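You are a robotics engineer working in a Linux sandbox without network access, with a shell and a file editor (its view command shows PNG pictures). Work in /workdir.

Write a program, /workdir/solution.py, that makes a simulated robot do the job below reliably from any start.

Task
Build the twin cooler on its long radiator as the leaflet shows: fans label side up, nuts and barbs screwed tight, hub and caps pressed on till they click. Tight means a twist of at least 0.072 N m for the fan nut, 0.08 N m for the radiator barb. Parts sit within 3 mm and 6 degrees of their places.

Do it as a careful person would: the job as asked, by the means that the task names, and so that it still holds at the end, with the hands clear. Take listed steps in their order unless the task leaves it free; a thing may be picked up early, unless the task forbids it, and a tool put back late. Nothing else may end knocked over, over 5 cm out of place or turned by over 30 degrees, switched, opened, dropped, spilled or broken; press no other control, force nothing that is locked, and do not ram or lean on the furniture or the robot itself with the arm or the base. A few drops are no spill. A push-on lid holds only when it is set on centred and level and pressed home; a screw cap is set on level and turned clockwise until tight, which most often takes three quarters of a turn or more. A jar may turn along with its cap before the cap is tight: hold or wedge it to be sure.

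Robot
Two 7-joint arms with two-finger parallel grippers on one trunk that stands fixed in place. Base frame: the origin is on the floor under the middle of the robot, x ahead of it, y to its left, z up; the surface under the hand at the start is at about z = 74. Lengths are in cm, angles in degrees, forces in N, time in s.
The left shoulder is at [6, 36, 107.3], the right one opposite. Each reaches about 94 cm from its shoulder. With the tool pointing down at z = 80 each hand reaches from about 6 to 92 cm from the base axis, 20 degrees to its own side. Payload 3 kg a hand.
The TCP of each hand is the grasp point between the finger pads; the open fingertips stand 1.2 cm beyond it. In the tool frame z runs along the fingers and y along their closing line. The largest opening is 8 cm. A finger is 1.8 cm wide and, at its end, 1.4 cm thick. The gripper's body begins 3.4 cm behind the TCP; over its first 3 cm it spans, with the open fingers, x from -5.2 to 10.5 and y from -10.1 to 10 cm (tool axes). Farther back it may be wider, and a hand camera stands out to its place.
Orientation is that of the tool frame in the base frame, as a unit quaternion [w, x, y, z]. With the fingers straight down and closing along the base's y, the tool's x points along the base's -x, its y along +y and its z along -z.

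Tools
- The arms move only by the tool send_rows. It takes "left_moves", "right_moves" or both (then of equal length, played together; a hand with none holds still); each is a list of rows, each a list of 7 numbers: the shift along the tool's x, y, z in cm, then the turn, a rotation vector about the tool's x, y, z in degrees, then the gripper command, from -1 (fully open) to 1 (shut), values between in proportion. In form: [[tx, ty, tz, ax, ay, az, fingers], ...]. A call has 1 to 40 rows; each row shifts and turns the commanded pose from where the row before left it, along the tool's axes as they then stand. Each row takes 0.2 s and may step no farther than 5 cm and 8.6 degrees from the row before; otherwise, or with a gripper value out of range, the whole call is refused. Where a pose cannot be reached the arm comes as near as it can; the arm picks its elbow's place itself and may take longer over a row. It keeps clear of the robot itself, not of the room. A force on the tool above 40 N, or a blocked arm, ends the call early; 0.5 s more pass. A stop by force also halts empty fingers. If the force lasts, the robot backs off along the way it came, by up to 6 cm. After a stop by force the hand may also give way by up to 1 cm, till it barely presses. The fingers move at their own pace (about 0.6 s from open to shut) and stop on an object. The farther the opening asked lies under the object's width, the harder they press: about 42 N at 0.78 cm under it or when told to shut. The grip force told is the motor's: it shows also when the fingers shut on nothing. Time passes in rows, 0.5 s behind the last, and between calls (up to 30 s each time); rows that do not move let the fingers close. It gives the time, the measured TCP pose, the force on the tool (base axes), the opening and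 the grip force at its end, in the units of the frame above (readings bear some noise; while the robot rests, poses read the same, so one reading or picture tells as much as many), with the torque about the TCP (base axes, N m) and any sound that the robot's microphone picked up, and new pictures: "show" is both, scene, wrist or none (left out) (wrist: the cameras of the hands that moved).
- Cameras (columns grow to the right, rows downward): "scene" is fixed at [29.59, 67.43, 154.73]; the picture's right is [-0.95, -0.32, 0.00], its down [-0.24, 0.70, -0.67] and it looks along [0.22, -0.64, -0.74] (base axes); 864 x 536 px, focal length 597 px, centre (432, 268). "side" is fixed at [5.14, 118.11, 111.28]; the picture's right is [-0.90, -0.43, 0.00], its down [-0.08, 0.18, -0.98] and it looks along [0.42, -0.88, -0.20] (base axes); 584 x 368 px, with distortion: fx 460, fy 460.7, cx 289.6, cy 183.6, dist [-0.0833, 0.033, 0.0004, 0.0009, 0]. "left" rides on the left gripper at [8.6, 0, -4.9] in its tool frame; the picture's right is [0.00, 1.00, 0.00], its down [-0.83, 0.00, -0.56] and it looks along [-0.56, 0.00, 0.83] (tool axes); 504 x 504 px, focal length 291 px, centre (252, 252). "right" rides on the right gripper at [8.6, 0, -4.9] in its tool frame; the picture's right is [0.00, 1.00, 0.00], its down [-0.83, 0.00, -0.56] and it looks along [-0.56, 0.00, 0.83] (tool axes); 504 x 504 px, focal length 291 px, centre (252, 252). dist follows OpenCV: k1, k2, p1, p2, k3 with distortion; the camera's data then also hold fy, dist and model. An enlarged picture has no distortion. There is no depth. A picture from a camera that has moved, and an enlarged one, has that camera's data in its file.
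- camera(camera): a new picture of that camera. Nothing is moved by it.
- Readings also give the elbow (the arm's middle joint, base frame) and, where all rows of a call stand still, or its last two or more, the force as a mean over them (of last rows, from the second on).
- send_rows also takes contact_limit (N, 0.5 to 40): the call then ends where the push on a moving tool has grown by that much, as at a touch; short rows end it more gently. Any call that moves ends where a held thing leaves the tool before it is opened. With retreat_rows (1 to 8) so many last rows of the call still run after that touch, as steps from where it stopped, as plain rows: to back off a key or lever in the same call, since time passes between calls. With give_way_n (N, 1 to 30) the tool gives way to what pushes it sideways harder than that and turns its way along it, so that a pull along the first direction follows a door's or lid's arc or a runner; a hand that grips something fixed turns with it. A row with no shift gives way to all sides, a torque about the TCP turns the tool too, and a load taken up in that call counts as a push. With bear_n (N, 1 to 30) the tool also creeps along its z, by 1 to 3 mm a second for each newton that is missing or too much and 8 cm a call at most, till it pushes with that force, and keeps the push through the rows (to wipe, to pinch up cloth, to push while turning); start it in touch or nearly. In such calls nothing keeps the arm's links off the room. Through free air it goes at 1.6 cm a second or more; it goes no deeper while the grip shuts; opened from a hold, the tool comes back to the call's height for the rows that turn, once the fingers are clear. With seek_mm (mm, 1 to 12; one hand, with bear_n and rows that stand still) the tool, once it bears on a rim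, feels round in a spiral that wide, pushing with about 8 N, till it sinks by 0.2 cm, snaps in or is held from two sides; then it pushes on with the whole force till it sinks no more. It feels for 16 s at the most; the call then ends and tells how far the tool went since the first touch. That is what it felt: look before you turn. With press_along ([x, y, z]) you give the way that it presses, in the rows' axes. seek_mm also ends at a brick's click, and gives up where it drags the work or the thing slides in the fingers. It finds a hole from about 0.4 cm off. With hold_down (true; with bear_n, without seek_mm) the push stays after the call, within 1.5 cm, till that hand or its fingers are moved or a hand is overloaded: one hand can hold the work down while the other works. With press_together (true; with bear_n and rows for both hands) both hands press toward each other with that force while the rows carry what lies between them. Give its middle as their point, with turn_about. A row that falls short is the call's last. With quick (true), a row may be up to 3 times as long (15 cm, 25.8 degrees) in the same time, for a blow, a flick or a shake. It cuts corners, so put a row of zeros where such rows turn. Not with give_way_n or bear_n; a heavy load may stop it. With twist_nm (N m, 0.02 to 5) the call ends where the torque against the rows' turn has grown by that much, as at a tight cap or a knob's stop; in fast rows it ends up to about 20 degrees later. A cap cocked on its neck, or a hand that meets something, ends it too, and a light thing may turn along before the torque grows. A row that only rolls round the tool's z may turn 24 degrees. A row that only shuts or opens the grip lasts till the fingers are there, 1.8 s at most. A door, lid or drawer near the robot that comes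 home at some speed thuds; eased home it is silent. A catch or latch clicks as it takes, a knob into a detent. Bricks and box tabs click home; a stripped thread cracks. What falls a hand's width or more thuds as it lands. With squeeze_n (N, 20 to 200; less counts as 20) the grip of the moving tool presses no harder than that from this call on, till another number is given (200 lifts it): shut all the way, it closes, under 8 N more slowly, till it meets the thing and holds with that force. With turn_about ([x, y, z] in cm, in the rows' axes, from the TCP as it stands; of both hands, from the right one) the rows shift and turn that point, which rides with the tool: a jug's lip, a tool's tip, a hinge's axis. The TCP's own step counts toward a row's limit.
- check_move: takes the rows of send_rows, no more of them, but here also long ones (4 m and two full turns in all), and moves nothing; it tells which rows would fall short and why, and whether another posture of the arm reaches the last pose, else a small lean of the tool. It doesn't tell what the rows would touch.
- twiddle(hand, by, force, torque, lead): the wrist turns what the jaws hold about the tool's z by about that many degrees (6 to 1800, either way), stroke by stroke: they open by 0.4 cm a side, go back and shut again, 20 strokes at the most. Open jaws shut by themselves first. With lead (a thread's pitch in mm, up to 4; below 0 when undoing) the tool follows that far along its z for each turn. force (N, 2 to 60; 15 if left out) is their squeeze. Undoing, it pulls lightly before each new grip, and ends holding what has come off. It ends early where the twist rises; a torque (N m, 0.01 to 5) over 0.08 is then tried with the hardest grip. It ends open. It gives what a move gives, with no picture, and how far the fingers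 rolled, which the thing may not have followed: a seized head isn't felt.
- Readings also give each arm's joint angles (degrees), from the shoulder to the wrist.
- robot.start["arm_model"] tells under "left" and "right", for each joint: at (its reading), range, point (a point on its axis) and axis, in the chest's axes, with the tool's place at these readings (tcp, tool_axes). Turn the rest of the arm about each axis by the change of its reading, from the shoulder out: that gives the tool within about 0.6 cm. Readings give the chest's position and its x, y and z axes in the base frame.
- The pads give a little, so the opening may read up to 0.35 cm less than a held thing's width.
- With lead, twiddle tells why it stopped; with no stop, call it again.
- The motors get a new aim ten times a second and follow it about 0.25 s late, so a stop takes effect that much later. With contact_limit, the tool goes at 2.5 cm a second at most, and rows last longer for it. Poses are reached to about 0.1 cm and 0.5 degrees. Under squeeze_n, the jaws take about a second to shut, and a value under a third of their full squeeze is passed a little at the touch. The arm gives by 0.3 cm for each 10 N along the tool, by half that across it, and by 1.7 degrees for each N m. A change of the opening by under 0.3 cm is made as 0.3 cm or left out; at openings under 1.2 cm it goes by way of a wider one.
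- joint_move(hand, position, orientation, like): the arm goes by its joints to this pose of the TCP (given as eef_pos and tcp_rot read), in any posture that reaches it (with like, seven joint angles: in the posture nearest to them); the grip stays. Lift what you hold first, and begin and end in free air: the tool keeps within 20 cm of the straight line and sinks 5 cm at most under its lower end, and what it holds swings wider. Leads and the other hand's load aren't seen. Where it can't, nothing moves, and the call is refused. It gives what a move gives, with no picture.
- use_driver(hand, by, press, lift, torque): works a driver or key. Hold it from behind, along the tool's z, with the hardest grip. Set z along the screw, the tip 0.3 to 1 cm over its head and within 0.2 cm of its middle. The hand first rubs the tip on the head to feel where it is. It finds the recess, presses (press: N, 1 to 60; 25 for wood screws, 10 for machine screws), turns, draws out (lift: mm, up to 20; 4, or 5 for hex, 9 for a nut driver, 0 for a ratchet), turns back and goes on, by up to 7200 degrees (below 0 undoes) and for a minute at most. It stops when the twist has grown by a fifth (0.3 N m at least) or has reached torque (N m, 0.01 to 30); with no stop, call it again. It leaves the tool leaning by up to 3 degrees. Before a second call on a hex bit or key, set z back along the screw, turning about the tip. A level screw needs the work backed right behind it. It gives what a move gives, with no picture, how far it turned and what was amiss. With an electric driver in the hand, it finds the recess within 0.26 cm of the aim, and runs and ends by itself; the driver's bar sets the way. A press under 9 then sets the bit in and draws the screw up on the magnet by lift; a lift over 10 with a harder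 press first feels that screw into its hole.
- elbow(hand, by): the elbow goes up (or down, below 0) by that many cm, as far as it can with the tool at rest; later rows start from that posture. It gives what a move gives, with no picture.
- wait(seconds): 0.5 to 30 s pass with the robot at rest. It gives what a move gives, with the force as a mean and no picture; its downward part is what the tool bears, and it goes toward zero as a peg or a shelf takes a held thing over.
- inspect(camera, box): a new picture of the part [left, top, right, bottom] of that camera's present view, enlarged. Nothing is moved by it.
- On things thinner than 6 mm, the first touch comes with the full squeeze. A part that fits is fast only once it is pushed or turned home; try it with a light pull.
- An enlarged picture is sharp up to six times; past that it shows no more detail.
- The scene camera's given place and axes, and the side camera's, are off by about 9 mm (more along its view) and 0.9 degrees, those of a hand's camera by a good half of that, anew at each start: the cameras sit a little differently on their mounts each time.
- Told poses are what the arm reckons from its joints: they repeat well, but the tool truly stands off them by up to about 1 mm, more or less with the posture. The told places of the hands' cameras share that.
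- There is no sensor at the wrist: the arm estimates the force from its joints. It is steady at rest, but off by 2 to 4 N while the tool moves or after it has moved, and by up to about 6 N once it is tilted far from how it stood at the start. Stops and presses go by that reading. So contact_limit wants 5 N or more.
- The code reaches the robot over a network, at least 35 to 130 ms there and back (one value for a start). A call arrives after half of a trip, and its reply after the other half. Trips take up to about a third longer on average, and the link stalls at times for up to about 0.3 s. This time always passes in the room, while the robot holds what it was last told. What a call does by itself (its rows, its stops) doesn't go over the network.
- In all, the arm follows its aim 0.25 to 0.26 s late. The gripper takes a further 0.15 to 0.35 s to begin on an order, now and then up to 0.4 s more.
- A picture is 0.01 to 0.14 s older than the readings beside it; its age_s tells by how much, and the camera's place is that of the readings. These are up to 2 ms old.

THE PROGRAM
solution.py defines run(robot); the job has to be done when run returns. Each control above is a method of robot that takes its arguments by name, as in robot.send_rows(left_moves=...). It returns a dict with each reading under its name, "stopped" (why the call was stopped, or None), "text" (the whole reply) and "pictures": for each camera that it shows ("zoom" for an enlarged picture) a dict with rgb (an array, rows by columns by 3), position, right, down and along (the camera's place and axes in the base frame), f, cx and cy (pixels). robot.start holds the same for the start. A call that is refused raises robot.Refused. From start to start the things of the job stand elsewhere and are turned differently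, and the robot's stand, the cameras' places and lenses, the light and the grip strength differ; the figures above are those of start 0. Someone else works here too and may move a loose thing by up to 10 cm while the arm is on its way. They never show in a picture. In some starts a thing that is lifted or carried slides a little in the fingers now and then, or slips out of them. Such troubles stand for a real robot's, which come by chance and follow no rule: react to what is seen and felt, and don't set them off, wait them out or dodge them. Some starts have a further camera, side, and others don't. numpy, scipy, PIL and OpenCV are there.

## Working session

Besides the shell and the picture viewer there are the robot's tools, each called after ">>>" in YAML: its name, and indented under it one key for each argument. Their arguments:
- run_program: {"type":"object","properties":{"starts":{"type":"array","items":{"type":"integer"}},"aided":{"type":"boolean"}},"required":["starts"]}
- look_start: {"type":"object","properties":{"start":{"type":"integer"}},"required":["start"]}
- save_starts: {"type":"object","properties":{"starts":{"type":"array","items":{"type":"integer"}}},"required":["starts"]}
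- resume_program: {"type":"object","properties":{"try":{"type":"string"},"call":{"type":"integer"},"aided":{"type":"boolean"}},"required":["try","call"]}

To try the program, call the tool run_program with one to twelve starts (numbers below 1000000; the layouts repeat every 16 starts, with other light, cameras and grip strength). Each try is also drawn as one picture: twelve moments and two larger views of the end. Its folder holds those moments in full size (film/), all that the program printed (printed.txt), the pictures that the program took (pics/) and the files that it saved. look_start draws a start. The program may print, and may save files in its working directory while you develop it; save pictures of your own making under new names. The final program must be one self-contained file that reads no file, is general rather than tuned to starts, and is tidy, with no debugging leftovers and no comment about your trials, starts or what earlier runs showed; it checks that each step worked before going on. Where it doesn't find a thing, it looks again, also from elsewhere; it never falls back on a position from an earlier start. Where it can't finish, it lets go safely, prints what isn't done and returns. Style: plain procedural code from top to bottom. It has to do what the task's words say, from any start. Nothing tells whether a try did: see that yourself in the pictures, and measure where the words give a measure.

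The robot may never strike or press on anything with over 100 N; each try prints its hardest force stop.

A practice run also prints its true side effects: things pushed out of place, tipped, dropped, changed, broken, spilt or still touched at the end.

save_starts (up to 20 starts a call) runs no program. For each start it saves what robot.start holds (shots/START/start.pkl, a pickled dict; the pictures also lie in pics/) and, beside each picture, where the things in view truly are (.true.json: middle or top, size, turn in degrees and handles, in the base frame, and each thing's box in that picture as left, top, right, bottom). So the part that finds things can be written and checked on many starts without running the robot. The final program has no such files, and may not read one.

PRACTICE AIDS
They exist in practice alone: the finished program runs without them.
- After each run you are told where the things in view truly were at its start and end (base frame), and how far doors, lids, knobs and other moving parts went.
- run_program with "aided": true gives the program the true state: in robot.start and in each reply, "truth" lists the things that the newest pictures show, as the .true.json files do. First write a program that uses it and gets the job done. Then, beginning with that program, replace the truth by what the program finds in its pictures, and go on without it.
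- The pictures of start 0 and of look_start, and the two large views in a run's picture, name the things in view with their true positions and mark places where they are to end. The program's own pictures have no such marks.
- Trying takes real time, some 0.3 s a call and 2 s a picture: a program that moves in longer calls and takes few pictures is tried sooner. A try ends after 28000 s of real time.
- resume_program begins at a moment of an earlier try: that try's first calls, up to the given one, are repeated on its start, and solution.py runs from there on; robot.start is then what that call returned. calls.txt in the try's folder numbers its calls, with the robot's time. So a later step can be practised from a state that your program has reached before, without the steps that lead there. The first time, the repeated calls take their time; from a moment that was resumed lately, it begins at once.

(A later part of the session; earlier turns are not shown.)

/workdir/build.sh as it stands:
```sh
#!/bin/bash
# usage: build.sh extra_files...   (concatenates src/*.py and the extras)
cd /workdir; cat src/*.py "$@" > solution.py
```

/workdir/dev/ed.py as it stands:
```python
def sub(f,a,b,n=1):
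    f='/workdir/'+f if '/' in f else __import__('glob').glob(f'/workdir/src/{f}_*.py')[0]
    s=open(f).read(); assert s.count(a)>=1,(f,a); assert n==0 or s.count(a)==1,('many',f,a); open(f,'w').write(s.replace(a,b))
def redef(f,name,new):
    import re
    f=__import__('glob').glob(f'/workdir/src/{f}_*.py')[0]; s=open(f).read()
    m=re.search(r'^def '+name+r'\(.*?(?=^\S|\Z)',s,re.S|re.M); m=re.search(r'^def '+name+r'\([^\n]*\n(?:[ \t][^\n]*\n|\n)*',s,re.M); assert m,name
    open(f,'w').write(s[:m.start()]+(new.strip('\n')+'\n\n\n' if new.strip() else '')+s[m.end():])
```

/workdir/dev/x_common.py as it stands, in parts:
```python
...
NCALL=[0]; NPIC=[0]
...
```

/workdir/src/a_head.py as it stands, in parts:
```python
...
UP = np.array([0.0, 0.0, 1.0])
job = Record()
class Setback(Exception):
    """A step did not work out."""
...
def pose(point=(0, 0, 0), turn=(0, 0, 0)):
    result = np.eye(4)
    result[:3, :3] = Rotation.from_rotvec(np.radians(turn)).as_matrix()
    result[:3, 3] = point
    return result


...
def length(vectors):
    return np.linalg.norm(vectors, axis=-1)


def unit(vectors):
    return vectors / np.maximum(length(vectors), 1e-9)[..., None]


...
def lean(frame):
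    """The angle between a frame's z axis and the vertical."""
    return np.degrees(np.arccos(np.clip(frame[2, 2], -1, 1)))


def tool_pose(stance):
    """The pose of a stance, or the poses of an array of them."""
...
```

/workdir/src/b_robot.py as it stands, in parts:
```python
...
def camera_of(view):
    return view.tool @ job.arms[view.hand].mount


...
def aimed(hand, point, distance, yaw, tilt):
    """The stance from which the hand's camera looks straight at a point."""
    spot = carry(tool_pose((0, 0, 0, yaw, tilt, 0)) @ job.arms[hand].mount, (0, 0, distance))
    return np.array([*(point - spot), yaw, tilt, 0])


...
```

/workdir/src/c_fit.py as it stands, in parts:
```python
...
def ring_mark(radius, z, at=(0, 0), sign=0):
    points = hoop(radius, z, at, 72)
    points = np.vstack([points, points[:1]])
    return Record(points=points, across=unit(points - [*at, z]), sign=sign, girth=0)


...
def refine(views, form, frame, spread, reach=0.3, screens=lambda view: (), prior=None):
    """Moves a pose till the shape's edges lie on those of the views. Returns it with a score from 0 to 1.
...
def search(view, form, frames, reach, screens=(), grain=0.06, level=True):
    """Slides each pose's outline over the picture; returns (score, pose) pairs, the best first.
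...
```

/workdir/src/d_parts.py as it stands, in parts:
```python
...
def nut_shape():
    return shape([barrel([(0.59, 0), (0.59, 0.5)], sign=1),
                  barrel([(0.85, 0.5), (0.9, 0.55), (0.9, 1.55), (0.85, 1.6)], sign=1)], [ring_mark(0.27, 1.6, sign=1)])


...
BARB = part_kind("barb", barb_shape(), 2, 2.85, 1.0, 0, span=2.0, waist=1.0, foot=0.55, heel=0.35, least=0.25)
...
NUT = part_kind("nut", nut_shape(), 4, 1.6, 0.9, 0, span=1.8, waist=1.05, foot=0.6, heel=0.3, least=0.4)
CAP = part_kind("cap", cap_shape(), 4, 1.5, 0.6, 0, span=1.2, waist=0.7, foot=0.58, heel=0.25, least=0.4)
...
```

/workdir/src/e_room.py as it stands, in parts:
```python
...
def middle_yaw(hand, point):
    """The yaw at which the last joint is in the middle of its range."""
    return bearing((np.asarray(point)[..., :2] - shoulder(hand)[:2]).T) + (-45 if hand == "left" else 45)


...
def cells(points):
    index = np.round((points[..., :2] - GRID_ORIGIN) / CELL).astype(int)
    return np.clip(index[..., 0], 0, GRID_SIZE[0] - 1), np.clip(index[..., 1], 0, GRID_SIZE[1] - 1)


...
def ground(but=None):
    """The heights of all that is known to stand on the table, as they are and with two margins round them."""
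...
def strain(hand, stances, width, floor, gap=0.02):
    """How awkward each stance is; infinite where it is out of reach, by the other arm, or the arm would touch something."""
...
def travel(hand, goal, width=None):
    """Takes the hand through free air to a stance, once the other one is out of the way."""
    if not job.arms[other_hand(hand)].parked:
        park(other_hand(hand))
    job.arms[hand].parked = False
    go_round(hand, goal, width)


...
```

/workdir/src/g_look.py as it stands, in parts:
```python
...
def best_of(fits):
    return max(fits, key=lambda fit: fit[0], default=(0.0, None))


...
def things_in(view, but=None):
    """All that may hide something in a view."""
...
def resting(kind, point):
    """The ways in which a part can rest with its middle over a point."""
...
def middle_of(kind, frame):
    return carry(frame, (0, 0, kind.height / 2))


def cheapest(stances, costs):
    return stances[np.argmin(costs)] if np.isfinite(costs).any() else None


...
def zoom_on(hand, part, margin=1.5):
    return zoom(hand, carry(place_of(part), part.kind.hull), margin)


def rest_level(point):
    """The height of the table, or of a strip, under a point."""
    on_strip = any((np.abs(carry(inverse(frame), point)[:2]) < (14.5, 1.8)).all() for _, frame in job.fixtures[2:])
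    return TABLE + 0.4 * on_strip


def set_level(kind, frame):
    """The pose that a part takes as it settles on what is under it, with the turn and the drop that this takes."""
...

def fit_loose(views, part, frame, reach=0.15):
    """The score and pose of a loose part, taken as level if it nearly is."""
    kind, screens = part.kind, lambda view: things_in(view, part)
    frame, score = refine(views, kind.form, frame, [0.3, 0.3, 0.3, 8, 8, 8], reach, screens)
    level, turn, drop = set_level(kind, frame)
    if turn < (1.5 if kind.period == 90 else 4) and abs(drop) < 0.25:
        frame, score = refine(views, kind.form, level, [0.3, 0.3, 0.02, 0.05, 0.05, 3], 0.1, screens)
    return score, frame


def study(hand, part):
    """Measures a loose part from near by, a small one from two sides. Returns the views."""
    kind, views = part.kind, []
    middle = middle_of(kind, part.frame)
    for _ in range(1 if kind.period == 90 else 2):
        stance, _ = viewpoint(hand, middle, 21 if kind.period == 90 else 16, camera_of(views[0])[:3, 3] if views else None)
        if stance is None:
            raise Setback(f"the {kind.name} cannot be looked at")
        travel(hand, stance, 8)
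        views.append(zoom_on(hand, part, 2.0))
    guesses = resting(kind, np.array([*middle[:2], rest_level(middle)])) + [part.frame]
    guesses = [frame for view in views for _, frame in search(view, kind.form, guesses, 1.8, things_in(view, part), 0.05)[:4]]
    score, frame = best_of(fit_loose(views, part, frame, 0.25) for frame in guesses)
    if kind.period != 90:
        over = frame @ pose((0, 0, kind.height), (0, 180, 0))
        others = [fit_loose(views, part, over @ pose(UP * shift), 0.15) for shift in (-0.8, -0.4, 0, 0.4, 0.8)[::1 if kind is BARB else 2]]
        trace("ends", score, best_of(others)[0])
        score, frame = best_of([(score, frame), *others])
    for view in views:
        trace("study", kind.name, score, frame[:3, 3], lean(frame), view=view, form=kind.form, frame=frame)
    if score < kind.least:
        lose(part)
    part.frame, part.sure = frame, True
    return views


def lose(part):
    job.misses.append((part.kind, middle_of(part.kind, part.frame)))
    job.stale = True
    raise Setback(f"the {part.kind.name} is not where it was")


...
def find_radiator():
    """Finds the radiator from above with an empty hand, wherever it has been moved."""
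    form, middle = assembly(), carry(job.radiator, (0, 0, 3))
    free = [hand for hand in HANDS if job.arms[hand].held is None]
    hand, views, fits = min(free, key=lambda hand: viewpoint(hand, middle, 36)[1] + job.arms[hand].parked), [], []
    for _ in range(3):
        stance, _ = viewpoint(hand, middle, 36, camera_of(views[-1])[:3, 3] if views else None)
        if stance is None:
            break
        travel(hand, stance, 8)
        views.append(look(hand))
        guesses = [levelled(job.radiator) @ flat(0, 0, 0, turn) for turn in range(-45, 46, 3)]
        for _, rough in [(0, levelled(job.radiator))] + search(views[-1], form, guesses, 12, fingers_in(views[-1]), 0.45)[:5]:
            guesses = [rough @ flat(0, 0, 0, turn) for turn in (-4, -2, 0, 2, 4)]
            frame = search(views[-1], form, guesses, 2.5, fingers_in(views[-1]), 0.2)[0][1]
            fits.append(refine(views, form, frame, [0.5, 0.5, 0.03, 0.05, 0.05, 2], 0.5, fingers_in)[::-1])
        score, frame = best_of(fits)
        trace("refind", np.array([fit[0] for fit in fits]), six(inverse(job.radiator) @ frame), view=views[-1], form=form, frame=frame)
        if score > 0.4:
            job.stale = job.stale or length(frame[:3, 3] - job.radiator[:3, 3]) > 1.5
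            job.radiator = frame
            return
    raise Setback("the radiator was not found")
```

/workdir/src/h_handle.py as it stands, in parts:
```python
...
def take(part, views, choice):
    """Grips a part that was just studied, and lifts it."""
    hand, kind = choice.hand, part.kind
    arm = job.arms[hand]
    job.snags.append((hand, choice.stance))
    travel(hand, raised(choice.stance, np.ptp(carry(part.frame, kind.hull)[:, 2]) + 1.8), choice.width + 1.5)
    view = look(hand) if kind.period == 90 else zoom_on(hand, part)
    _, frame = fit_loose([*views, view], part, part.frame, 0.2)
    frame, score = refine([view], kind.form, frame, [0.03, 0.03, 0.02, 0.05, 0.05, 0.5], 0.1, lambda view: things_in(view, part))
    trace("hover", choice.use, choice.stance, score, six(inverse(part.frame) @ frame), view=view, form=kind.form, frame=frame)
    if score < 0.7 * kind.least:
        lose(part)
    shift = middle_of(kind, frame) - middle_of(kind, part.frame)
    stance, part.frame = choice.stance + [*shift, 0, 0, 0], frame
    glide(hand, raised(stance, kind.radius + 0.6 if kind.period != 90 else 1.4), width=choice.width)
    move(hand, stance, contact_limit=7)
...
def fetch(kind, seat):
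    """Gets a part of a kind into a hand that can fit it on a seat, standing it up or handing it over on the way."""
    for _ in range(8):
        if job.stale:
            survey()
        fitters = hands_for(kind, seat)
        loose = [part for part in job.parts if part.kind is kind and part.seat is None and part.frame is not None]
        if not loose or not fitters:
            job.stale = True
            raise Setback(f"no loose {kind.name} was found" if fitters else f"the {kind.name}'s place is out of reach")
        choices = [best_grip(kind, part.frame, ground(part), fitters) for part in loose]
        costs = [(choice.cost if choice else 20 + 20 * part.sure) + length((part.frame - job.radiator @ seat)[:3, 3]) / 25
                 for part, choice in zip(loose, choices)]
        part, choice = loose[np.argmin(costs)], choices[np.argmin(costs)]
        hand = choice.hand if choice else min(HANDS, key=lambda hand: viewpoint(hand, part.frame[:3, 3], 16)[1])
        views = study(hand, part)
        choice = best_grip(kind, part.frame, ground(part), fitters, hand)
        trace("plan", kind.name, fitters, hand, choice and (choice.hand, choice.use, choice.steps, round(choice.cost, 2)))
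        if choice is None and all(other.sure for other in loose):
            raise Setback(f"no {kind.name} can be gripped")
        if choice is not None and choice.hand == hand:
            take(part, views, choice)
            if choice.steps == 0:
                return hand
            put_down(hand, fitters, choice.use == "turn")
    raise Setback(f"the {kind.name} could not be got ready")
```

```bash
cd /workdir && python3 - <<'EOF'
exec(open('/workdir/dev/ed.py').read())
sub('d',"[ring_mark(0.27, 1.6, sign=1)]","[ring_mark(0.27, 1.6)]")
redef('g','viewpoint','''
def viewpoint(hand, point, distance, slant=0, avoid=None):
    """A stance from which the camera has a free view of a point, and its cost.

    slant: the wished angle between the line of sight and the vertical. avoid: a camera place to keep off."""
    floor, middle = ground(), middle_yaw(hand, point)
    ways = np.array([(distance * far, middle + yaw, tilt) for far in (1, 1.3, 1.7) for yaw in range(-150, 151, 30)
                     for tilt in (48, 34, 20, 5, -10, -22)])
    stances = np.array([aimed(hand, point, *way) for way in ways])
    eyes = (tool_pose(stances) @ job.arms[hand].mount)[:, :3, 3]
    sight = point + np.linspace(2.5, ways[:, 0], 30)[..., None] * unit(eyes - point)
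    costs = strain(hand, stances, 8, floor, 1.5) + 3 * (sight[..., 2] < floor.bare[cells(sight)]).any(0)
    costs += 2 * (ways[:, 0] / distance - 1) + np.abs(34 - ways[:, 2] - slant) / 25
    costs += np.abs(ways[:, 1] - job.arms[hand].stance[3]) / 300
    if avoid is not None:
        costs += 4 * np.maximum(0, 1 - length(unit(eyes - point) - unit(avoid - point)) / 0.5)
    return cheapest(stances, costs), costs.min()
''')
sub('g',"viewpoint(hand, middle, 36, camera_of(views[-1])[:3, 3] if views else None)","viewpoint(hand, middle, 36, 0, camera_of(views[-1])[:3, 3] if views else None)")
redef('g','fit_loose','''
def fit_loose(views, part, frame, reach=0.15):
    """The score and pose of a loose part, taken as level if it nearly is. One that is not scores less."""
    kind, screens = part.kind, lambda view: things_in(view, part)
    frame, score = refine(views, kind.form, frame, [0.3, 0.3, 0.3, 8, 8, 8], reach, screens)
    level, turn, drop = set_level(kind, frame)
    if turn < (1.5 if kind.period == 90 else 4) and abs(drop) < 0.25:
        return refine(views, kind.form, level, [0.3, 0.3, 0.02, 0.05, 0.05, 3], 0.1, screens)[::-1]
    return 0.88 * score, frame


def either_end(views, part, frame):
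    """The score and pose of a small loose part that is near a pose, perhaps the other way round."""
    kind = part.kind
    over = frame @ pose((0, 0, kind.height), (0, 180, 0))
    shifts = (-0.8, -0.4, 0, 0.4, 0.8) if kind is BARB else (-0.4, 0, 0.4)
    same = best_of(fit_loose(views, part, guess) for guess in (frame, set_level(kind, frame)[0]))
    other = best_of(fit_loose(views, part, guess) for guess in [set_level(kind, over)[0]] + [over @ pose(UP * shift) for shift in shifts])
    trace("ends", same[0], other[0])
    return best_of([same, other])
''')
redef('g','study','''
def study(hand, part):
    """Measures a loose part from near by, a small one also from the side. Returns the views."""
    kind, views = part.kind, []
    middle = middle_of(kind, part.frame)
    for distance, slant in [(21, 0)] if kind.period == 90 else [(16, 10), (16, 52)]:
        stance, _ = viewpoint(hand, middle, distance, slant, camera_of(views[0])[:3, 3] if views else None)
        if stance is None:
            raise Setback(f"the {kind.name} cannot be looked at")
        travel(hand, stance, 8)
        views.append(zoom_on(hand, part, 2.0))
    guesses = resting(kind, np.array([*middle[:2], rest_level(middle)])) + [part.frame]
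    guesses = [frame for view in views for _, frame in search(view, kind.form, guesses, 1.8, things_in(view, part), 0.05)[:4]]
    score, frame = best_of(fit_loose(views, part, frame, 0.25) for frame in guesses)
    if kind.period != 90 and frame is not None:
        score, frame = either_end(views, part, frame)
    for view in views:
        trace("study", kind.name, score, frame[:3, 3], lean(frame), view=view, form=kind.form, frame=frame)
    if score < kind.least:
        lose(part)
    part.frame, part.sure = frame, True
    return views
''')
EOF
cat >> dev/x_common.py <<'EOF'
START=int(os.getcwd().split('start')[-1]) if '_start' in os.getcwd() else 0
LIMIT=[2600,8]; _trace=trace; _last=[None]
def trace(*a,**k):
    if a[0]=='SETBACK': LIMIT[1]-=1
    if NCALL[0]>LIMIT[0] or LIMIT[1]<0: print('DEV LIMIT'); raise SystemExit
    _trace(*a,**k)
import builtins, atexit
_LOG=open('log.txt','a') if '_start' in os.getcwd() else None
def print(*a,**k):
    if _LOG: builtins.print(*a,file=_LOG,flush=True)
    else: builtins.print(*a,**k)
    if _LOG and any(w in ' '.join(map(str,a[:2])) for w in ('SETBACK','LIMIT','REFUSED','Not done')): builtins.print(' '.join(map(str,a))[:110])
EOF
cat > dev/e1.py <<'EOF'
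STEPS=[(k,sk,seats[START%2*3:][:1] if k in (NUT,CAP) else seats[START%2:][:1]) for k,sk,seats in STEPS[2:]]
LIMIT[:]=[560,3]
EOF
./build.sh dev/x_common.py dev/e1.py
```

```text
(no output)
```

>>> run_program:
  starts: [5,8,14,15]

```text
start 5: the program ran to its end; ended at 1100 s after 471 calls; force stops 1, the hardest at 40 N; side effects: none; picture: runs/019_start5/film.png
truly, at the start (base frame, cm): long radiator middle [57.6, -14.2, 77.7], turned -92.0 degrees; fan shroud middle [40.6, -4.9, 74.5], turned -83.0 degrees; radiator fan middle [53.2, 12.4, 75.2], turned -84.0 degrees; finger guard middle [36.8, 13.8, 74.7], turned 10.0 degrees; fan shroud middle [39.8, -24.6, 74.5], turned 86.0 degrees; radiator fan middle [60.3, -39.5, 75.2], turned -49.0 degrees; finger guard middle [38.3, -39.3, 74.7], turned -82.0 degrees; radiator barb middle [81.1, -45.0, 75.0], turned -80.0 degrees; radiator barb middle [69.3, -57.8, 75.0], turned -71.0 degrees; fan hub middle [76.8, 13.7, 74.8], turned -133.0 degrees; fan nut middle [30.7, -6.9, 74.8], turned -7.0 degrees; fan nut middle [63.6, 11.2, 74.8], turned -140.0 degrees; fan nut middle [75.6, 6.4, 74.8], turned 146.0 degrees; fan nut middle [39.7, 30.1, 74.8], turned 9.0 degrees; stud cap middle [68.7, -50.5, 74.6], turned 64.0 degrees; stud cap middle [50.1, -58.8, 74.6], turned 81.0 degrees
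truly, at the end (base frame, cm): long radiator middle [57.3, -14.6, 77.7], turned -94.0 degrees; fan shroud middle [57.0, -19.9, 77.5], turned -94.0 degrees; radiator fan middle [53.2, 12.4, 75.2], turned -84.0 degrees; finger guard middle [57.0, -20.0, 81.2], turned -94.0 degrees; fan shroud middle [39.8, -24.6, 74.5], turned 86.0 degrees; radiator fan middle [57.0, -20.0, 79.2], turned -94.0 degrees; finger guard middle [38.3, -39.3, 74.7], turned -82.0 degrees; radiator barb middle [81.1, -45.0, 75.0], turned -80.0 degrees; radiator barb middle [69.3, -57.8, 75.0], turned -71.0 degrees; fan hub middle [76.8, 13.7, 74.8], turned -133.0 degrees; fan nut middle [66.5, -24.0, 74.8], turned -162.0 degrees; fan nut middle [61.9, -25.5, 81.5], turned -118.0 degrees; fan nut middle [75.6, 6.4, 74.8], turned 146.0 degrees; fan nut middle [39.7, 30.1, 74.8], turned 9.0 degrees; stud cap middle [68.7, -50.5, 74.6], turned 64.0 degrees; stud cap middle [62.6, -15.1, 81.5], turned -169.0 degrees
[292] SETBACK the nut did not get tight
[308] SETBACK the nut is not where it was

start 8: the program ran to its end; ended at 626 s after 388 calls; force stops 0; side effects: none; picture: runs/019_start8/film.png
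truly, at the start (base frame, cm): long radiator middle [54.5, -18.5, 77.7], turned -90.0 degrees; fan shroud middle [37.9, -10.0, 74.5], turned 74.0 degrees; radiator fan middle [58.1, 5.2, 75.2], turned 88.0 degrees; finger guard middle [37.4, 7.3, 74.7], turned -97.0 degrees; fan shroud middle [39.1, -26.6, 74.5], turned -96.0 degrees; radiator fan middle [57.8, -42.8, 75.2], turned -21.0 degrees; finger guard middle [41.3, -43.0, 74.7], turned -94.0 degrees; radiator barb middle [31.8, -59.0, 75.0], turned -29.0 degrees; radiator barb middle [52.9, -61.3, 75.0], turned 154.0 degrees; fan hub middle [63.8, 21.6, 75.0], turned 90.0 degrees; fan nut middle [70.8, 13.9, 74.8], turned -19.0 degrees; fan nut middle [52.9, 16.9, 75.2], turned -152.0 degrees; fan nut middle [33.9, 15.9, 74.8], turned -80.0 degrees; fan nut middle [55.5, 24.0, 74.8], turned -50.0 degrees; stud cap middle [51.9, -51.6, 74.6], turned 39.0 degrees; stud cap middle [43.0, -62.7, 74.6], turned -46.0 degrees
truly, at the end (base frame, cm): long radiator middle [54.6, -18.5, 77.7], turned -90.0 degrees; fan shroud middle [54.6, -12.0, 77.5], turned 90.0 degrees; radiator fan middle [54.6, -11.9, 79.2], turned -180.0 degrees; finger guard middle [54.6, -11.9, 81.2], turned 90.0 degrees; fan shroud middle [39.1, -26.6, 74.5], turned -96.0 degrees; radiator fan middle [57.8, -42.8, 75.2], turned -21.0 degrees; finger guard middle [41.3, -43.0, 74.7], turned -94.0 degrees; radiator barb middle [31.8, -59.0, 75.0], turned -29.0 degrees; radiator barb middle [52.9, -61.3, 75.0], turned 154.0 degrees; fan hub middle [63.8, 21.6, 75.0], turned 90.0 degrees; fan nut middle [70.8, 13.9, 74.8], turned -19.0 degrees; fan nut middle [49.4, -6.7, 81.5], turned -169.0 degrees; fan nut middle [33.9, 15.9, 74.8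], turned -80.0 degrees; fan nut middle [55.5, 24.0, 74.8], turned -50.0 degrees; stud cap middle [51.9, -51.6, 74.6], turned 39.0 degrees; stud cap middle [43.0, -62.7, 74.6], turned -46.0 degrees
[149] SETBACK the guard is not where it was

start 14: the program ran to its end; ended at 607 s after 391 calls; force stops 0; side effects: none; picture: runs/019_start14/film.png
truly, at the start (base frame, cm): long radiator middle [63.2, -12.0, 77.7], turned -100.0 degrees; fan shroud middle [45.0, -4.1, 74.5], turned -96.0 degrees; radiator fan middle [64.3, 13.3, 75.2], turned -89.0 degrees; finger guard middle [46.2, 10.7, 74.7], turned -88.0 degrees; fan shroud middle [42.0, -20.0, 74.5], turned -88.0 degrees; radiator fan middle [60.2, -39.3, 75.2], turned -98.0 degrees; finger guard middle [43.8, -37.2, 74.7], turned -83.0 degrees; radiator barb middle [60.6, -56.7, 75.0], turned 165.0 degrees; radiator barb middle [41.8, -56.1, 75.0], turned -18.0 degrees; fan hub middle [80.6, 18.8, 74.8], turned -173.0 degrees; fan nut middle [53.5, 24.5, 75.2], turned 44.0 degrees; fan nut middle [73.4, 24.9, 74.8], turned -18.0 degrees; fan nut middle [73.6, 15.3, 74.8], turned -107.0 degrees; fan nut middle [36.9, 10.7, 74.8], turned 68.0 degrees; stud cap middle [73.9, -47.6, 74.6], turned 137.0 degrees; stud cap middle [51.5, -53.4, 74.6], turned 0.0 degrees
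truly, at the end (base frame, cm): long radiator middle [64.5, -10.6, 77.7], turned -105.0 degrees; fan shroud middle [66.2, -4.3, 77.5], turned 165.0 degrees; radiator fan middle [66.2, -4.3, 79.2], turned 165.0 degrees; finger guard middle [66.2, -4.2, 81.2], turned 75.0 degrees; fan shroud middle [42.0, -20.0, 74.5], turned -88.0 degrees; radiator fan middle [60.2, -39.3, 75.2], turned -98.0 degrees; finger guard middle [43.8, -37.2, 74.7], turned -83.0 degrees; radiator barb middle [60.6, -56.7, 75.0], turned 165.0 degrees; radiator barb middle [41.8, -56.1, 75.0], turned -18.0 degrees; fan hub middle [80.6, 18.8, 74.8], turned -173.0 degrees; fan nut middle [62.6, 2.2, 81.6], turned -78.0 degrees; fan nut middle [73.4, 24.9, 74.8], turned -18.0 degrees; fan nut middle [73.6, 15.3, 74.8], turned -107.0 degrees; fan nut middle [36.9, 10.7, 74.8], turned 68.0 degrees; stud cap middle [71.9, -37.8, 74.6], turned 169.0 degrees; stud cap middle [51.5, -53.4, 74.6], turned 0.0 degrees
[63] SETBACK the shroud is not where it was

start 15: the program ran to its end; ended at 903 s after 397 calls; force stops 0; side effects: none; picture: runs/019_start15/film.png
truly, at the start (base frame, cm): long radiator middle [54.2, -4.4, 77.7], turned -85.0 degrees; fan shroud middle [33.5, 4.5, 74.5], turned -93.0 degrees; radiator fan middle [49.5, 22.7, 75.2], turned 153.0 degrees; finger guard middle [32.0, 20.4, 74.7], turned -60.0 degrees; fan shroud middle [36.1, -11.3, 74.5], turned 176.0 degrees; radiator fan middle [61.7, -30.8, 75.2], turned -21.0 degrees; finger guard middle [37.1, -26.7, 74.7], turned -98.0 degrees; radiator barb middle [26.7, -38.6, 75.0], turned 142.0 degrees; radiator barb middle [72.8, -40.0, 75.0], turned 21.0 degrees; fan hub middle [64.8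, 30.1, 74.8], turned -88.0 degrees; fan nut middle [34.5, 36.8, 74.8], turned -154.0 degrees; fan nut middle [62.1, 17.4, 74.8], turned 45.0 degrees; fan nut middle [60.8, 21.7, 74.8], turned -30.0 degrees; fan nut middle [28.4, 36.7, 74.8], turned -105.0 degrees; stud cap middle [38.8, -36.7, 74.6], turned 114.0 degrees; stud cap middle [34.4, -45.7, 74.6], turned 57.0 degrees
truly, at the end (base frame, cm): long radiator middle [53.8, -4.2, 77.7], turned -86.0 degrees; fan shroud middle [33.5, 4.5, 74.5], turned -93.0 degrees; radiator fan middle [49.5, 22.7, 75.2], turned 153.0 degrees; finger guard middle [32.0, 20.4, 74.7], turned -60.0 degrees; fan shroud middle [54.1, -9.6, 77.5], turned -176.0 degrees; radiator fan middle [54.1, -9.6, 79.2], turned -86.0 degrees; finger guard middle [54.2, -9.5, 81.2], turned 4.0 degrees; radiator barb middle [26.7, -38.6, 75.0], turned 142.0 degrees; radiator barb middle [72.8, -40.0, 75.0], turned 21.0 degrees; fan hub middle [64.8, 30.1, 74.8], turned -88.0 degrees; fan nut middle [34.5, 36.8, 74.8], turned -154.0 degrees; fan nut middle [59.8, -14.5, 81.5], turned -32.0 degrees; fan nut middle [60.8, 21.7, 74.8], turned -30.0 degrees; fan nut middle [28.4, 36.7, 74.8], turned -105.0 degrees; stud cap middle [38.8, -36.7, 74.6], turned 114.0 degrees; stud cap middle [34.4, -45.7, 74.6], turned 57.0 degrees
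```

```bash
cd /workdir; ls; wc -l src/*.py dev/*.py; cat dev/x_common.py dev/e1.py dev/ed.py build.sh
```

```text
build.sh
dev
pics
runs
shots
solution.py
src
start0
    91 src/a_head.py
   150 src/b_robot.py
   241 src/c_fit.py
   168 src/d_parts.py
   275 src/e_room.py
   242 src/f_survey.py
   227 src/g_look.py
   268 src/h_handle.py
   174 src/i_fit.py
    47 dev/base0.py
    46 dev/cal0.py
    25 dev/collect1.py
    37 dev/dims.py
     2 dev/e1.py
     8 dev/ed.py
    17 dev/leaf0.py
     8 dev/m.py
    41 dev/meas0.py
    47 dev/off.py
    32 dev/padm.py
    25 dev/radm.py
    16 dev/rm.py
    17 dev/sv.py
    26 dev/x1.py
    31 dev/x2.py
    46 dev/x_common.py
  2307 total
import pickle, time, os
np.set_printoptions(precision=3, suppress=True, linewidth=170)
NCALL=[0]; NPIC=[0]
_call=call
def call(control,**a):
    NCALL[0]+=1
    return _call(control,**a)
KINDS_={k.name:k for k in (RADIATOR,BARB,HUB,SHROUD,FAN,GUARD,NUT,CAP)}
class _P(pickle.Pickler):
    def persistent_id(self,o): return next((n for n,k in KINDS_.items() if o is k),None)
class _U(pickle.Unpickler):
    def persistent_load(self,n): return KINDS_[n]
def checkpoint(name,**more):
    job.more=more
    with open(f'state_{NCALL[0]:04d}.pkl','wb') as f: _P(f).dump((NCALL[0],{k:v for k,v in vars(job).items() if k!='robot'}))
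    trace('checkpoint',name)
def restore(robot,run,n):
    import glob
    NCALL[0],st=_U(open(glob.glob(f'/workdir/runs/{run}*/state_{n:04d}.pkl')[0],'rb')).load(); vars(job).update(st); job.robot=robot
def keep_log(views,ahead):
    pack=lambda V:[{**{k:x for k,x in vars(v).items() if k not in('free','tones','held')},'rgb':cv2.imencode('.png',v.rgb)[1]} for v in V]
    pickle.dump((pack(views),pack(ahead),{h:a.mount for h,a in job.arms.items()}),open(f'survey_{NCALL[0]:04d}.pkl','wb'))
def six(F): return np.r_[F[:3,3],turn_of(F)]
def trace(*a,view=None,form=None,frame=None,but=None):
    print(f'[{NCALL[0]}]',*[round(float(x),3) if isinstance(x,(float,np.floating)) else x for x in a],flush=True)
    if view is not None:
        im=(255*(view.rgb/255.)**0.7).astype(np.uint8)
        if frame is not None:
            for p in outline(view,form,frame,things_in(view,but) if but is not None else fingers_in(view),spacing=8).pixels: cv2.circle(im,tuple(np.round(p*16).astype(int).tolist()),13,(0,255,0),-1,cv2.LINE_AA,4)
        cv2.putText(im,f'{NCALL[0]} {a[0]}',(3,16),0,0.6,(255,0,255),2)
        NPIC[0]+=1; cv2.imwrite(f'v{NCALL[0]:04d}_{NPIC[0]%10}{a[0]}.jpg',im[...,::-1])
def report(r,hand,*a): trace(*a,(r['stopped'] or '')[:70],'tcp',tool_now(hand)[:3,3],'F',np.array(r[hand+'_ft_force']),'w',opening(hand),[l for l in r['text'].split('\n') if 'sound' in l.lower() or 'click' in l.lower()])

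def extra(r): return [l for l in r['text'].split('\n') if not l.startswith(('left_','right_','chest'))]
START=int(os.getcwd().split('start')[-1]) if '_start' in os.getcwd() else 0
LIMIT=[2600,8]; _trace=trace; _last=[None]
def trace(*a,**k):
    if a[0]=='SETBACK': LIMIT[1]-=1
    if NCALL[0]>LIMIT[0] or LIMIT[1]<0: print('DEV LIMIT'); raise SystemExit
    _trace(*a,**k)
import builtins, atexit
_LOG=open('log.txt','a') if '_start' in os.getcwd() else None
def print(*a,**k):
    if _LOG: builtins.print(*a,file=_LOG,flush=True)
    else: builtins.print(*a,**k)
    if _LOG and any(w in ' '.join(map(str,a[:2])) for w in ('SETBACK','LIMIT','REFUSED','Not done')): builtins.print(' '.join(map(str,a))[:110])
STEPS=[(k,sk,seats[START%2*3:][:1] if k in (NUT,CAP) else seats[START%2:][:1]) for k,sk,seats in STEPS[2:]]
LIMIT[:]=[560,3]
def sub(f,a,b,n=1):
    f='/workdir/'+f if '/' in f else __import__('glob').glob(f'/workdir/src/{f}_*.py')[0]
    s=open(f).read(); assert s.count(a)>=1,(f,a); assert n==0 or s.count(a)==1,('many',f,a); open(f,'w').write(s.replace(a,b))
def redef(f,name,new):
    import re
    f=__import__('glob').glob(f'/workdir/src/{f}_*.py')[0]; s=open(f).read()
    m=re.search(r'^def '+name+r'\(.*?(?=^\S|\Z)',s,re.S|re.M); m=re.search(r'^def '+name+r'\([^\n]*\n(?:[ \t][^\n]*\n|\n)*',s,re.M); assert m,name
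    open(f,'w').write(s[:m.start()]+(new.strip('\n')+'\n\n\n' if new.strip() else '')+s[m.end():])
#!/bin/bash
# usage: build.sh extra_files...   (concatenates src/*.py and the extras)
cd /workdir; cat src/*.py "$@" > solution.py
```

```bash
cd /workdir; cat src/a_*.py src/b_*.py src/i_*.py
```

```text
"""Builds the twin cooler: barbs, hub, shrouds, fans, guards, nuts and caps, in the leaflet's order.

Lengths are in cm and angles in degrees. A pose is a 4 x 4 matrix. A stance is the tool's
(x, y, z, yaw, tilt, roll): yaw about the vertical, tilt about the closing line (camera side up if positive).
"""
from types import SimpleNamespace as Record

import cv2
import numpy as np
from scipy.spatial import ConvexHull
from scipy.spatial.transform import Rotation

HANDS = ("left", "right")
TABLE = 74.0
UP = np.array([0.0, 0.0, 1.0])

job = Record()


class Setback(Exception):
    """A step did not work out."""


# ---------------------------------------------------------------- poses

def pose(point=(0, 0, 0), turn=(0, 0, 0)):
    result = np.eye(4)
    result[:3, :3] = Rotation.from_rotvec(np.radians(turn)).as_matrix()
    result[:3, 3] = point
    return result


def flat(x, y, z, yaw=0.0):
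    return pose((x, y, z), (0, 0, yaw))


def inverse(frame):
    return np.linalg.inv(frame)


def carry(frame, points):
    return np.asarray(points, float) @ frame[:3, :3].T + frame[:3, 3]


def turn_of(frame):
    return np.degrees(Rotation.from_matrix(frame[:3, :3]).as_rotvec())


def length(vectors):
    return np.linalg.norm(vectors, axis=-1)


def unit(vectors):
    return vectors / np.maximum(length(vectors), 1e-9)[..., None]


def wrap(angle, period=360.0):
    return (angle + period / 2) % period - period / 2


def bearing(vector):
    return np.degrees(np.arctan2(vector[1], vector[0]))


def heading(angle):
    return np.array([np.cos(np.radians(angle)), np.sin(np.radians(angle)), 0.0])


def lean(frame):
    """The angle between a frame's z axis and the vertical."""
    return np.degrees(np.arccos(np.clip(frame[2, 2], -1, 1)))


def tool_pose(stance):
    """The pose of a stance, or the poses of an array of them."""
    stance = np.asarray(stance, float)
    result = np.tile(np.eye(4), (*stance.shape[:-1], 1, 1))
    result[..., :3, :3] = Rotation.from_euler("ZXY", stance[..., [3, 5, 4]] + [0, 0, 180], degrees=True).as_matrix()
    result[..., :3, 3] = stance[..., :3]
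    return result


def stance_of(frame, near_yaw):
    yaw = near_yaw + wrap(bearing(frame[:3, 1]) - 90 - near_yaw)
    return np.array([*frame[:3, 3], yaw, *np.degrees([np.arctan2(frame[2, 0], -frame[2, 2]), np.arcsin(frame[2, 1])])])


def raised(stance, height):
    return np.asarray(stance, float) + [0, 0, height, 0, 0, 0]


# ---------------------------------------------------------------- arms and cameras

DRAWN_MOUNT = pose((8.58, 0, -4.84), (0, -34.21, 0)) @ pose(turn=(0, 0, 90))


def call(control, **arguments):
    reply = getattr(job.robot, control)(**arguments)
    if "left_eef_pos" in reply:
        job.reading = reply
    return reply


def tool_now(hand):
    w, x, y, z = job.reading[hand + "_tcp_rot"]
    return pose(job.reading[hand + "_eef_pos"], Rotation.from_quat([x, y, z, w]).as_rotvec(degrees=True))


def other_hand(hand):
    return HANDS[hand == HANDS[0]]


def joints_now(hand):
    return np.array(job.reading[hand + "_joint angles"])


def opening(hand):
    return min(job.reading[hand + "_width"], 8.0)


def resync(hand, frame=None):
    """Takes the measured pose as the commanded one."""
    arm = job.arms[hand]
    arm.command = tool_now(hand) if frame is None else frame
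    arm.stance = stance_of(arm.command, arm.stance[3])


def between(start, end, step=4.7, turn=8.0):
    """Evenly spaced stances from start (left out) to end."""
    change = np.asarray(end, float) - start
    count = max(1, int(np.ceil(max(length(change[:3]) / step, length(change[3:]) / turn))))
    return [start + change * (i + 1) / count for i in range(count)]


def rows_through(frame, stances, fingers):
    rows = []
    for stance in stances:
        goal = tool_pose(stance)
        change = inverse(frame) @ goal
        rows.append([round(float(v), 4) for v in (*change[:3, 3], *turn_of(change), fingers)])
        frame = goal
    return rows


def move(hand, *stances, step=4.7, width=None, **options):
    """Goes through the stances in straight lines. Returns the last reply."""
    arm = job.arms[hand]
    if width is not None:
        arm.fingers = 1 - width / 4
    way = []
    for stance in stances:
        last = way[-1] if way else arm.stance
        way += between(last, stance, step) if length(stance - last) > 1e-6 else []
    way = way or [arm.stance]
    while way:
        part, way = way[:40], way[40:]
        reply = call("send_rows", **{hand + "_moves": rows_through(arm.command, part, arm.fingers)}, **options)
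        arm.stance, arm.command = part[-1], tool_pose(part[-1])
        if not arrive(hand, reply):
            break
    return reply


def arrive(hand, reply):
    """Notes in a reply, as "arrived", whether the hand got where it was sent."""
    miss = inverse(job.arms[hand].command) @ tool_now(hand)
    reply["arrived"] = not reply["stopped"] and length(miss[:3, 3]) < 1.2 and length(turn_of(miss)) < 4
    if not reply["arrived"]:
        if "as much as was asked" not in (reply["stopped"] or ""): trace("NOT ARRIVED", hand, six(miss), reply[hand + "_ft_force"], extra(reply))
        resync(hand)
    return reply["arrived"]


def set_fingers(hand, width, **options):
    return move(hand, job.arms[hand].stance, width=width, **options)


def view_from(hand, picture):
    axes = np.column_stack([picture["right"], picture["down"], picture["along"]])
    told = pose(picture["position"], Rotation.from_matrix(axes).as_rotvec(degrees=True))
    return Record(hand=hand, rgb=picture["rgb"], f=picture["f"], tool=told @ inverse(DRAWN_MOUNT),
                  centre=np.array([picture["cx"], picture["cy"]]) - 0.5, opening=opening(hand),
                  held=job.arms[hand].held if hand in job.arms else None)


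def camera_of(view):
    return view.tool @ job.arms[view.hand].mount


def project(view, points):
    """The pixels of points given in the base frame, and their depths."""
    local = carry(inverse(camera_of(view)), points)
    depth = np.maximum(local[..., 2], 0.1)
    return local[..., :2] / depth[..., None] * view.f + view.centre, depth


def ray(view, pixel):
    return camera_of(view)[:3, :3] @ [*((pixel - view.centre) / view.f), 1]


def on_level(view, pixel, height):
    eye, direction = camera_of(view)[:3, 3], ray(view, pixel)
    return eye + direction * (height - eye[2]) / direction[2]


def look(hand):
    return view_from(hand, call("camera", camera=hand)["pictures"][hand])


def zoom(hand, points, margin=0.5):
    """An enlarged picture of the points and a margin round them."""
    wide = job.arms[hand].lens
    wide.tool = tool_now(hand)
    pixels, depths = project(wide, points)
    size = wide.rgb.shape[0]
    low, high = np.clip(pixels.min(0), 0, size), np.clip(pixels.max(0), 0, size)
    half = int(np.clip(max(high - low) / 2 + margin * wide.f / depths.min(), size / 12, size / 2))
    u, v = np.clip((low + high) / 2, half, size - half).astype(int).tolist()
    box = [u - half, v - half, u + half, v + half]
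    return view_from(hand, call("inspect", camera=hand, box=box)["pictures"]["zoom"])


def aimed(hand, point, distance, yaw, tilt):
    """The stance from which the hand's camera looks straight at a point."""
    spot = carry(tool_pose((0, 0, 0, yaw, tilt, 0)) @ job.arms[hand].mount, (0, 0, distance))
    return np.array([*(point - spot), yaw, tilt, 0])


def wake(robot):
    job.robot, job.reading, job.arms = robot, robot.start, {}
    job.chest = np.array(robot.start["chest position"])
    job.radiator, job.corner, job.parts, job.misses, job.snags, job.stale = None, None, [], [], [], True
    job.fixtures = [([UNSEEN], np.eye(4))]
    for hand in HANDS:
        lens = view_from(hand, robot.start["pictures"][hand])
        model = Record(**{name: np.array(value) for name, value in robot.start["arm_model"][hand].items()})
        job.arms[hand] = Record(stance=np.zeros(6), fingers=-1.0, mount=DRAWN_MOUNT, lens=lens, model=model,
                                held=None, parked=False, calibrated=False)
        resync(hand, lens.tool)


# ---------------------------------------------------------------- fitting the parts

def seatings(hand, kind, seat, grip):
    """The ways round in which a held part can go on its seat, the best first, each with its stance.

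    arc: how far the hand can turn clockwise from there."""
    turns = np.arange(0, 360, kind.period or 10)
    seats = [seat @ flat(0, 0, 0, turn) for turn in turns]
    stances = unwound(hand, [stance_of(job.radiator @ way @ inverse(grip), 0) for way in seats])
    floor, width = ground(), kind.span + 1.0
    costs = strain(hand, stances, width, floor)
    arcs = np.array([10 * np.argmin(np.append(np.isfinite(np.roll(costs[::-1], index + 1)), False)) - 10 for index in range(len(turns))])
    costs += 0.3 * strain(hand, stances + [0, 0, CRUISE - TABLE - seat[2, 3], 0, 0, 0], width, floor)
    if kind in (BARB, NUT):
        costs += np.where(arcs < 30, np.inf, np.maximum(0, 130 - arcs) / 25)
    if kind is FAN:
        costs += 2 * np.abs(np.sin(np.radians(stances[:, 3] - bearing(job.radiator[:3, 0]))))
    return [Record(seat=seats[index], stance=stances[index], arc=arcs[index])
            for index in np.argsort(costs) if np.isfinite(costs[index])]


def hands_for(kind, seat):
    """The hands that can fit a part on a seat."""
    grip = inverse(tool_pose(standing_grips(kind, flat(0, 0, TABLE))[0].stance)) @ flat(0, 0, TABLE)
    return [hand for hand in HANDS if seatings(hand, kind, seat, grip)]


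def seat_stance(hand, seat):
    arm = job.arms[hand]
    return stance_of(job.radiator @ seat @ inverse(arm.held.grip), arm.stance[3])


def above_seat(hand, seat):
    """How high the held part is over its seat."""
    return (tool_now(hand) @ job.arms[hand].held.grip)[2, 3] - (job.radiator @ seat)[2, 3]


def approach(hand, seat):
    """Brings the held part high over its seat, following the radiator if that was moved. Returns the way round."""
    part = job.arms[hand].held
    for _ in range(3):
        ways = seatings(hand, part.kind, seat, part.grip)
        if not ways:
            break
        travel(hand, raised(cruising(hand, ways[0].stance), 1.0))
        feel_grip(hand)
        if measure_radiator(hand, seat):
            return ways[0]
        find_radiator()
    raise Setback(f"the {part.kind.name} could not be brought over its place")


def line_up(hand, seat, height):
    """Lowers the held part to a height over its seat and measures both again. Returns the stance that seats it."""
    glide(hand, raised(seat_stance(hand, seat), height), contact_limit=12)
    feel_grip(hand)
    if not measure_radiator(hand, seat):
        raise Setback("the radiator is not where it was")
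    stance = seat_stance(hand, seat)
    glide(hand, raised(stance, height - 0.5))
    trace("lined", stance_of(tool_now(hand), stance[3]) - raised(stance, height - 0.5))
    return stance


def slide_on(hand, way):
    """Lowers a shroud, fan or guard over the studs."""
    clear = STUD_TOP - way.seat[2, 3]
    for _ in range(5):
        stance = line_up(hand, way.seat, clear + 0.9)
        reply = move(hand, raised(stance, -0.4), contact_limit=9)
        check_hold(hand)
        report(reply, hand, "slide", above_seat(hand, way.seat))
        if above_seat(hand, way.seat) < 0.3:
            return
    raise Setback("the holes did not find the studs")


def screw_on(hand, way):
    """Sets a barb in its port or a nut on its stud and turns it till it is tight."""
    arm = job.arms[hand]
    kind = arm.held.kind
    stance = line_up(hand, way.seat, 1.8)
    checkpoint("screw", way=way, stance=stance, hand=hand)
    reply = move(hand, raised(stance, -0.4), contact_limit=6)
    report(reply, hand, "set on", above_seat(hand, way.seat), tool_now(hand)[:2, 3] - stance[:2])
    check_hold(hand)
    stroke, turned = int(np.clip(way.arc - 10, 30, 180)), 0
    while turned < 3000:
        reply = call("twiddle", hand=hand, by=stroke, force=15, torque=0.13, lead=1.3)
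        resync(hand)
        arm.fingers, turned = 1 - opening(hand) / 4, turned + reply["fingers rolled"]
        trace("twiddle", turned, reply["stopped"], reply["strokes"], above_seat(hand, way.seat), arm.stance[:2] - stance[:2], reply[hand + "_ft_force"])
        if reply["stopped"] and reply["fingers rolled"] < 10:
            return
        move(hand, np.r_[arm.stance[:3], stance[3:]])
    raise Setback(f"the {kind.name} did not get tight")


def press_on(hand, way):
    """Presses the hub on its pins or a cap on its stud till it clicks."""
    stance = line_up(hand, way.seat, 1.8)
    checkpoint("press", way=way, stance=stance, hand=hand)
    reply = move(hand, raised(stance, -0.4), contact_limit=6)
    report(reply, hand, "set on", above_seat(hand, way.seat), tool_now(hand)[:2, 3] - stance[:2], extra(reply))
    reply = move(hand, raised(stance, -1.0), contact_limit=30, step=0.2)
    report(reply, hand, "pressed", above_seat(hand, way.seat), tool_now(hand)[:2, 3] - stance[:2], extra(reply))
    feel_grip(hand)
    trace("after", above_seat(hand, way.seat))


def fit(kind, seat, skill):
    hand = fetch(kind, seat)
    part = job.arms[hand].held
    way = approach(hand, seat)
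    trace("way", hand, way.stance, way.arc)
    skill(hand, way)
    let_go(hand)
    part.seat = way.seat
    measure_radiator(hand, seat, 2)
    view = look(hand) if kind.period == 90 else zoom_on(hand, part)
    frame, score = refine([view], kind.form, place_of(part), [0.05, 0.05, 0.3, 2, 2, 1], 0.25, lambda view: things_in(view, part))
    trace("fitted", kind.name, score, six(inverse(place_of(part)) @ frame), view=view, form=kind.form, frame=frame)


# ---------------------------------------------------------------- the job

STEPS = ((BARB, screw_on, [flat(*at, 3.22) for at in PORTS]),
         (HUB, press_on, [flat(-13.5, 0, 3.0)]),
         (SHROUD, slide_on, [flat(x, 0, 3.0) for x in (-6, 6)]),
         (FAN, slide_on, [flat(x, 0, 4.0) for x in (-6, 6)]),
         (GUARD, slide_on, [flat(x, 0, 6.5) for x in (-6, 6)]),
         (NUT, screw_on, [flat(*at, 6.65) for at in OUTER_STUDS]),
         (CAP, press_on, [flat(*at, 6.65) for at in INNER_STUDS]))


def filled(kind, seat):
    return any(part.kind is kind and part.seat is not None and length((part.seat - seat)[:3, 3]) < 0.1 for part in job.parts)


def recover():
    """Frees both hands after a setback."""
    for hand in HANDS:
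        arm = job.arms[hand]
        try:
            check_hold(hand)
            if not arm.parked:
                move(hand, cruising(hand, arm.stance), contact_limit=15)
            if arm.held is not None:
                put_down(hand, [])
        except Setback as setback:
            print(setback)


def build():
    for kind, skill, seats in STEPS:
        for seat in seats:
            for _ in range(6):
                if filled(kind, seat):
                    break
                try:
                    checkpoint("fit")
                    fit(kind, seat, skill)
                except Setback as setback:
                    trace("SETBACK", setback)
                    recover()
            if not filled(kind, seat):
                return


def run(robot):
    wake(robot)
    build()
    for hand in HANDS:
        park(hand)
```

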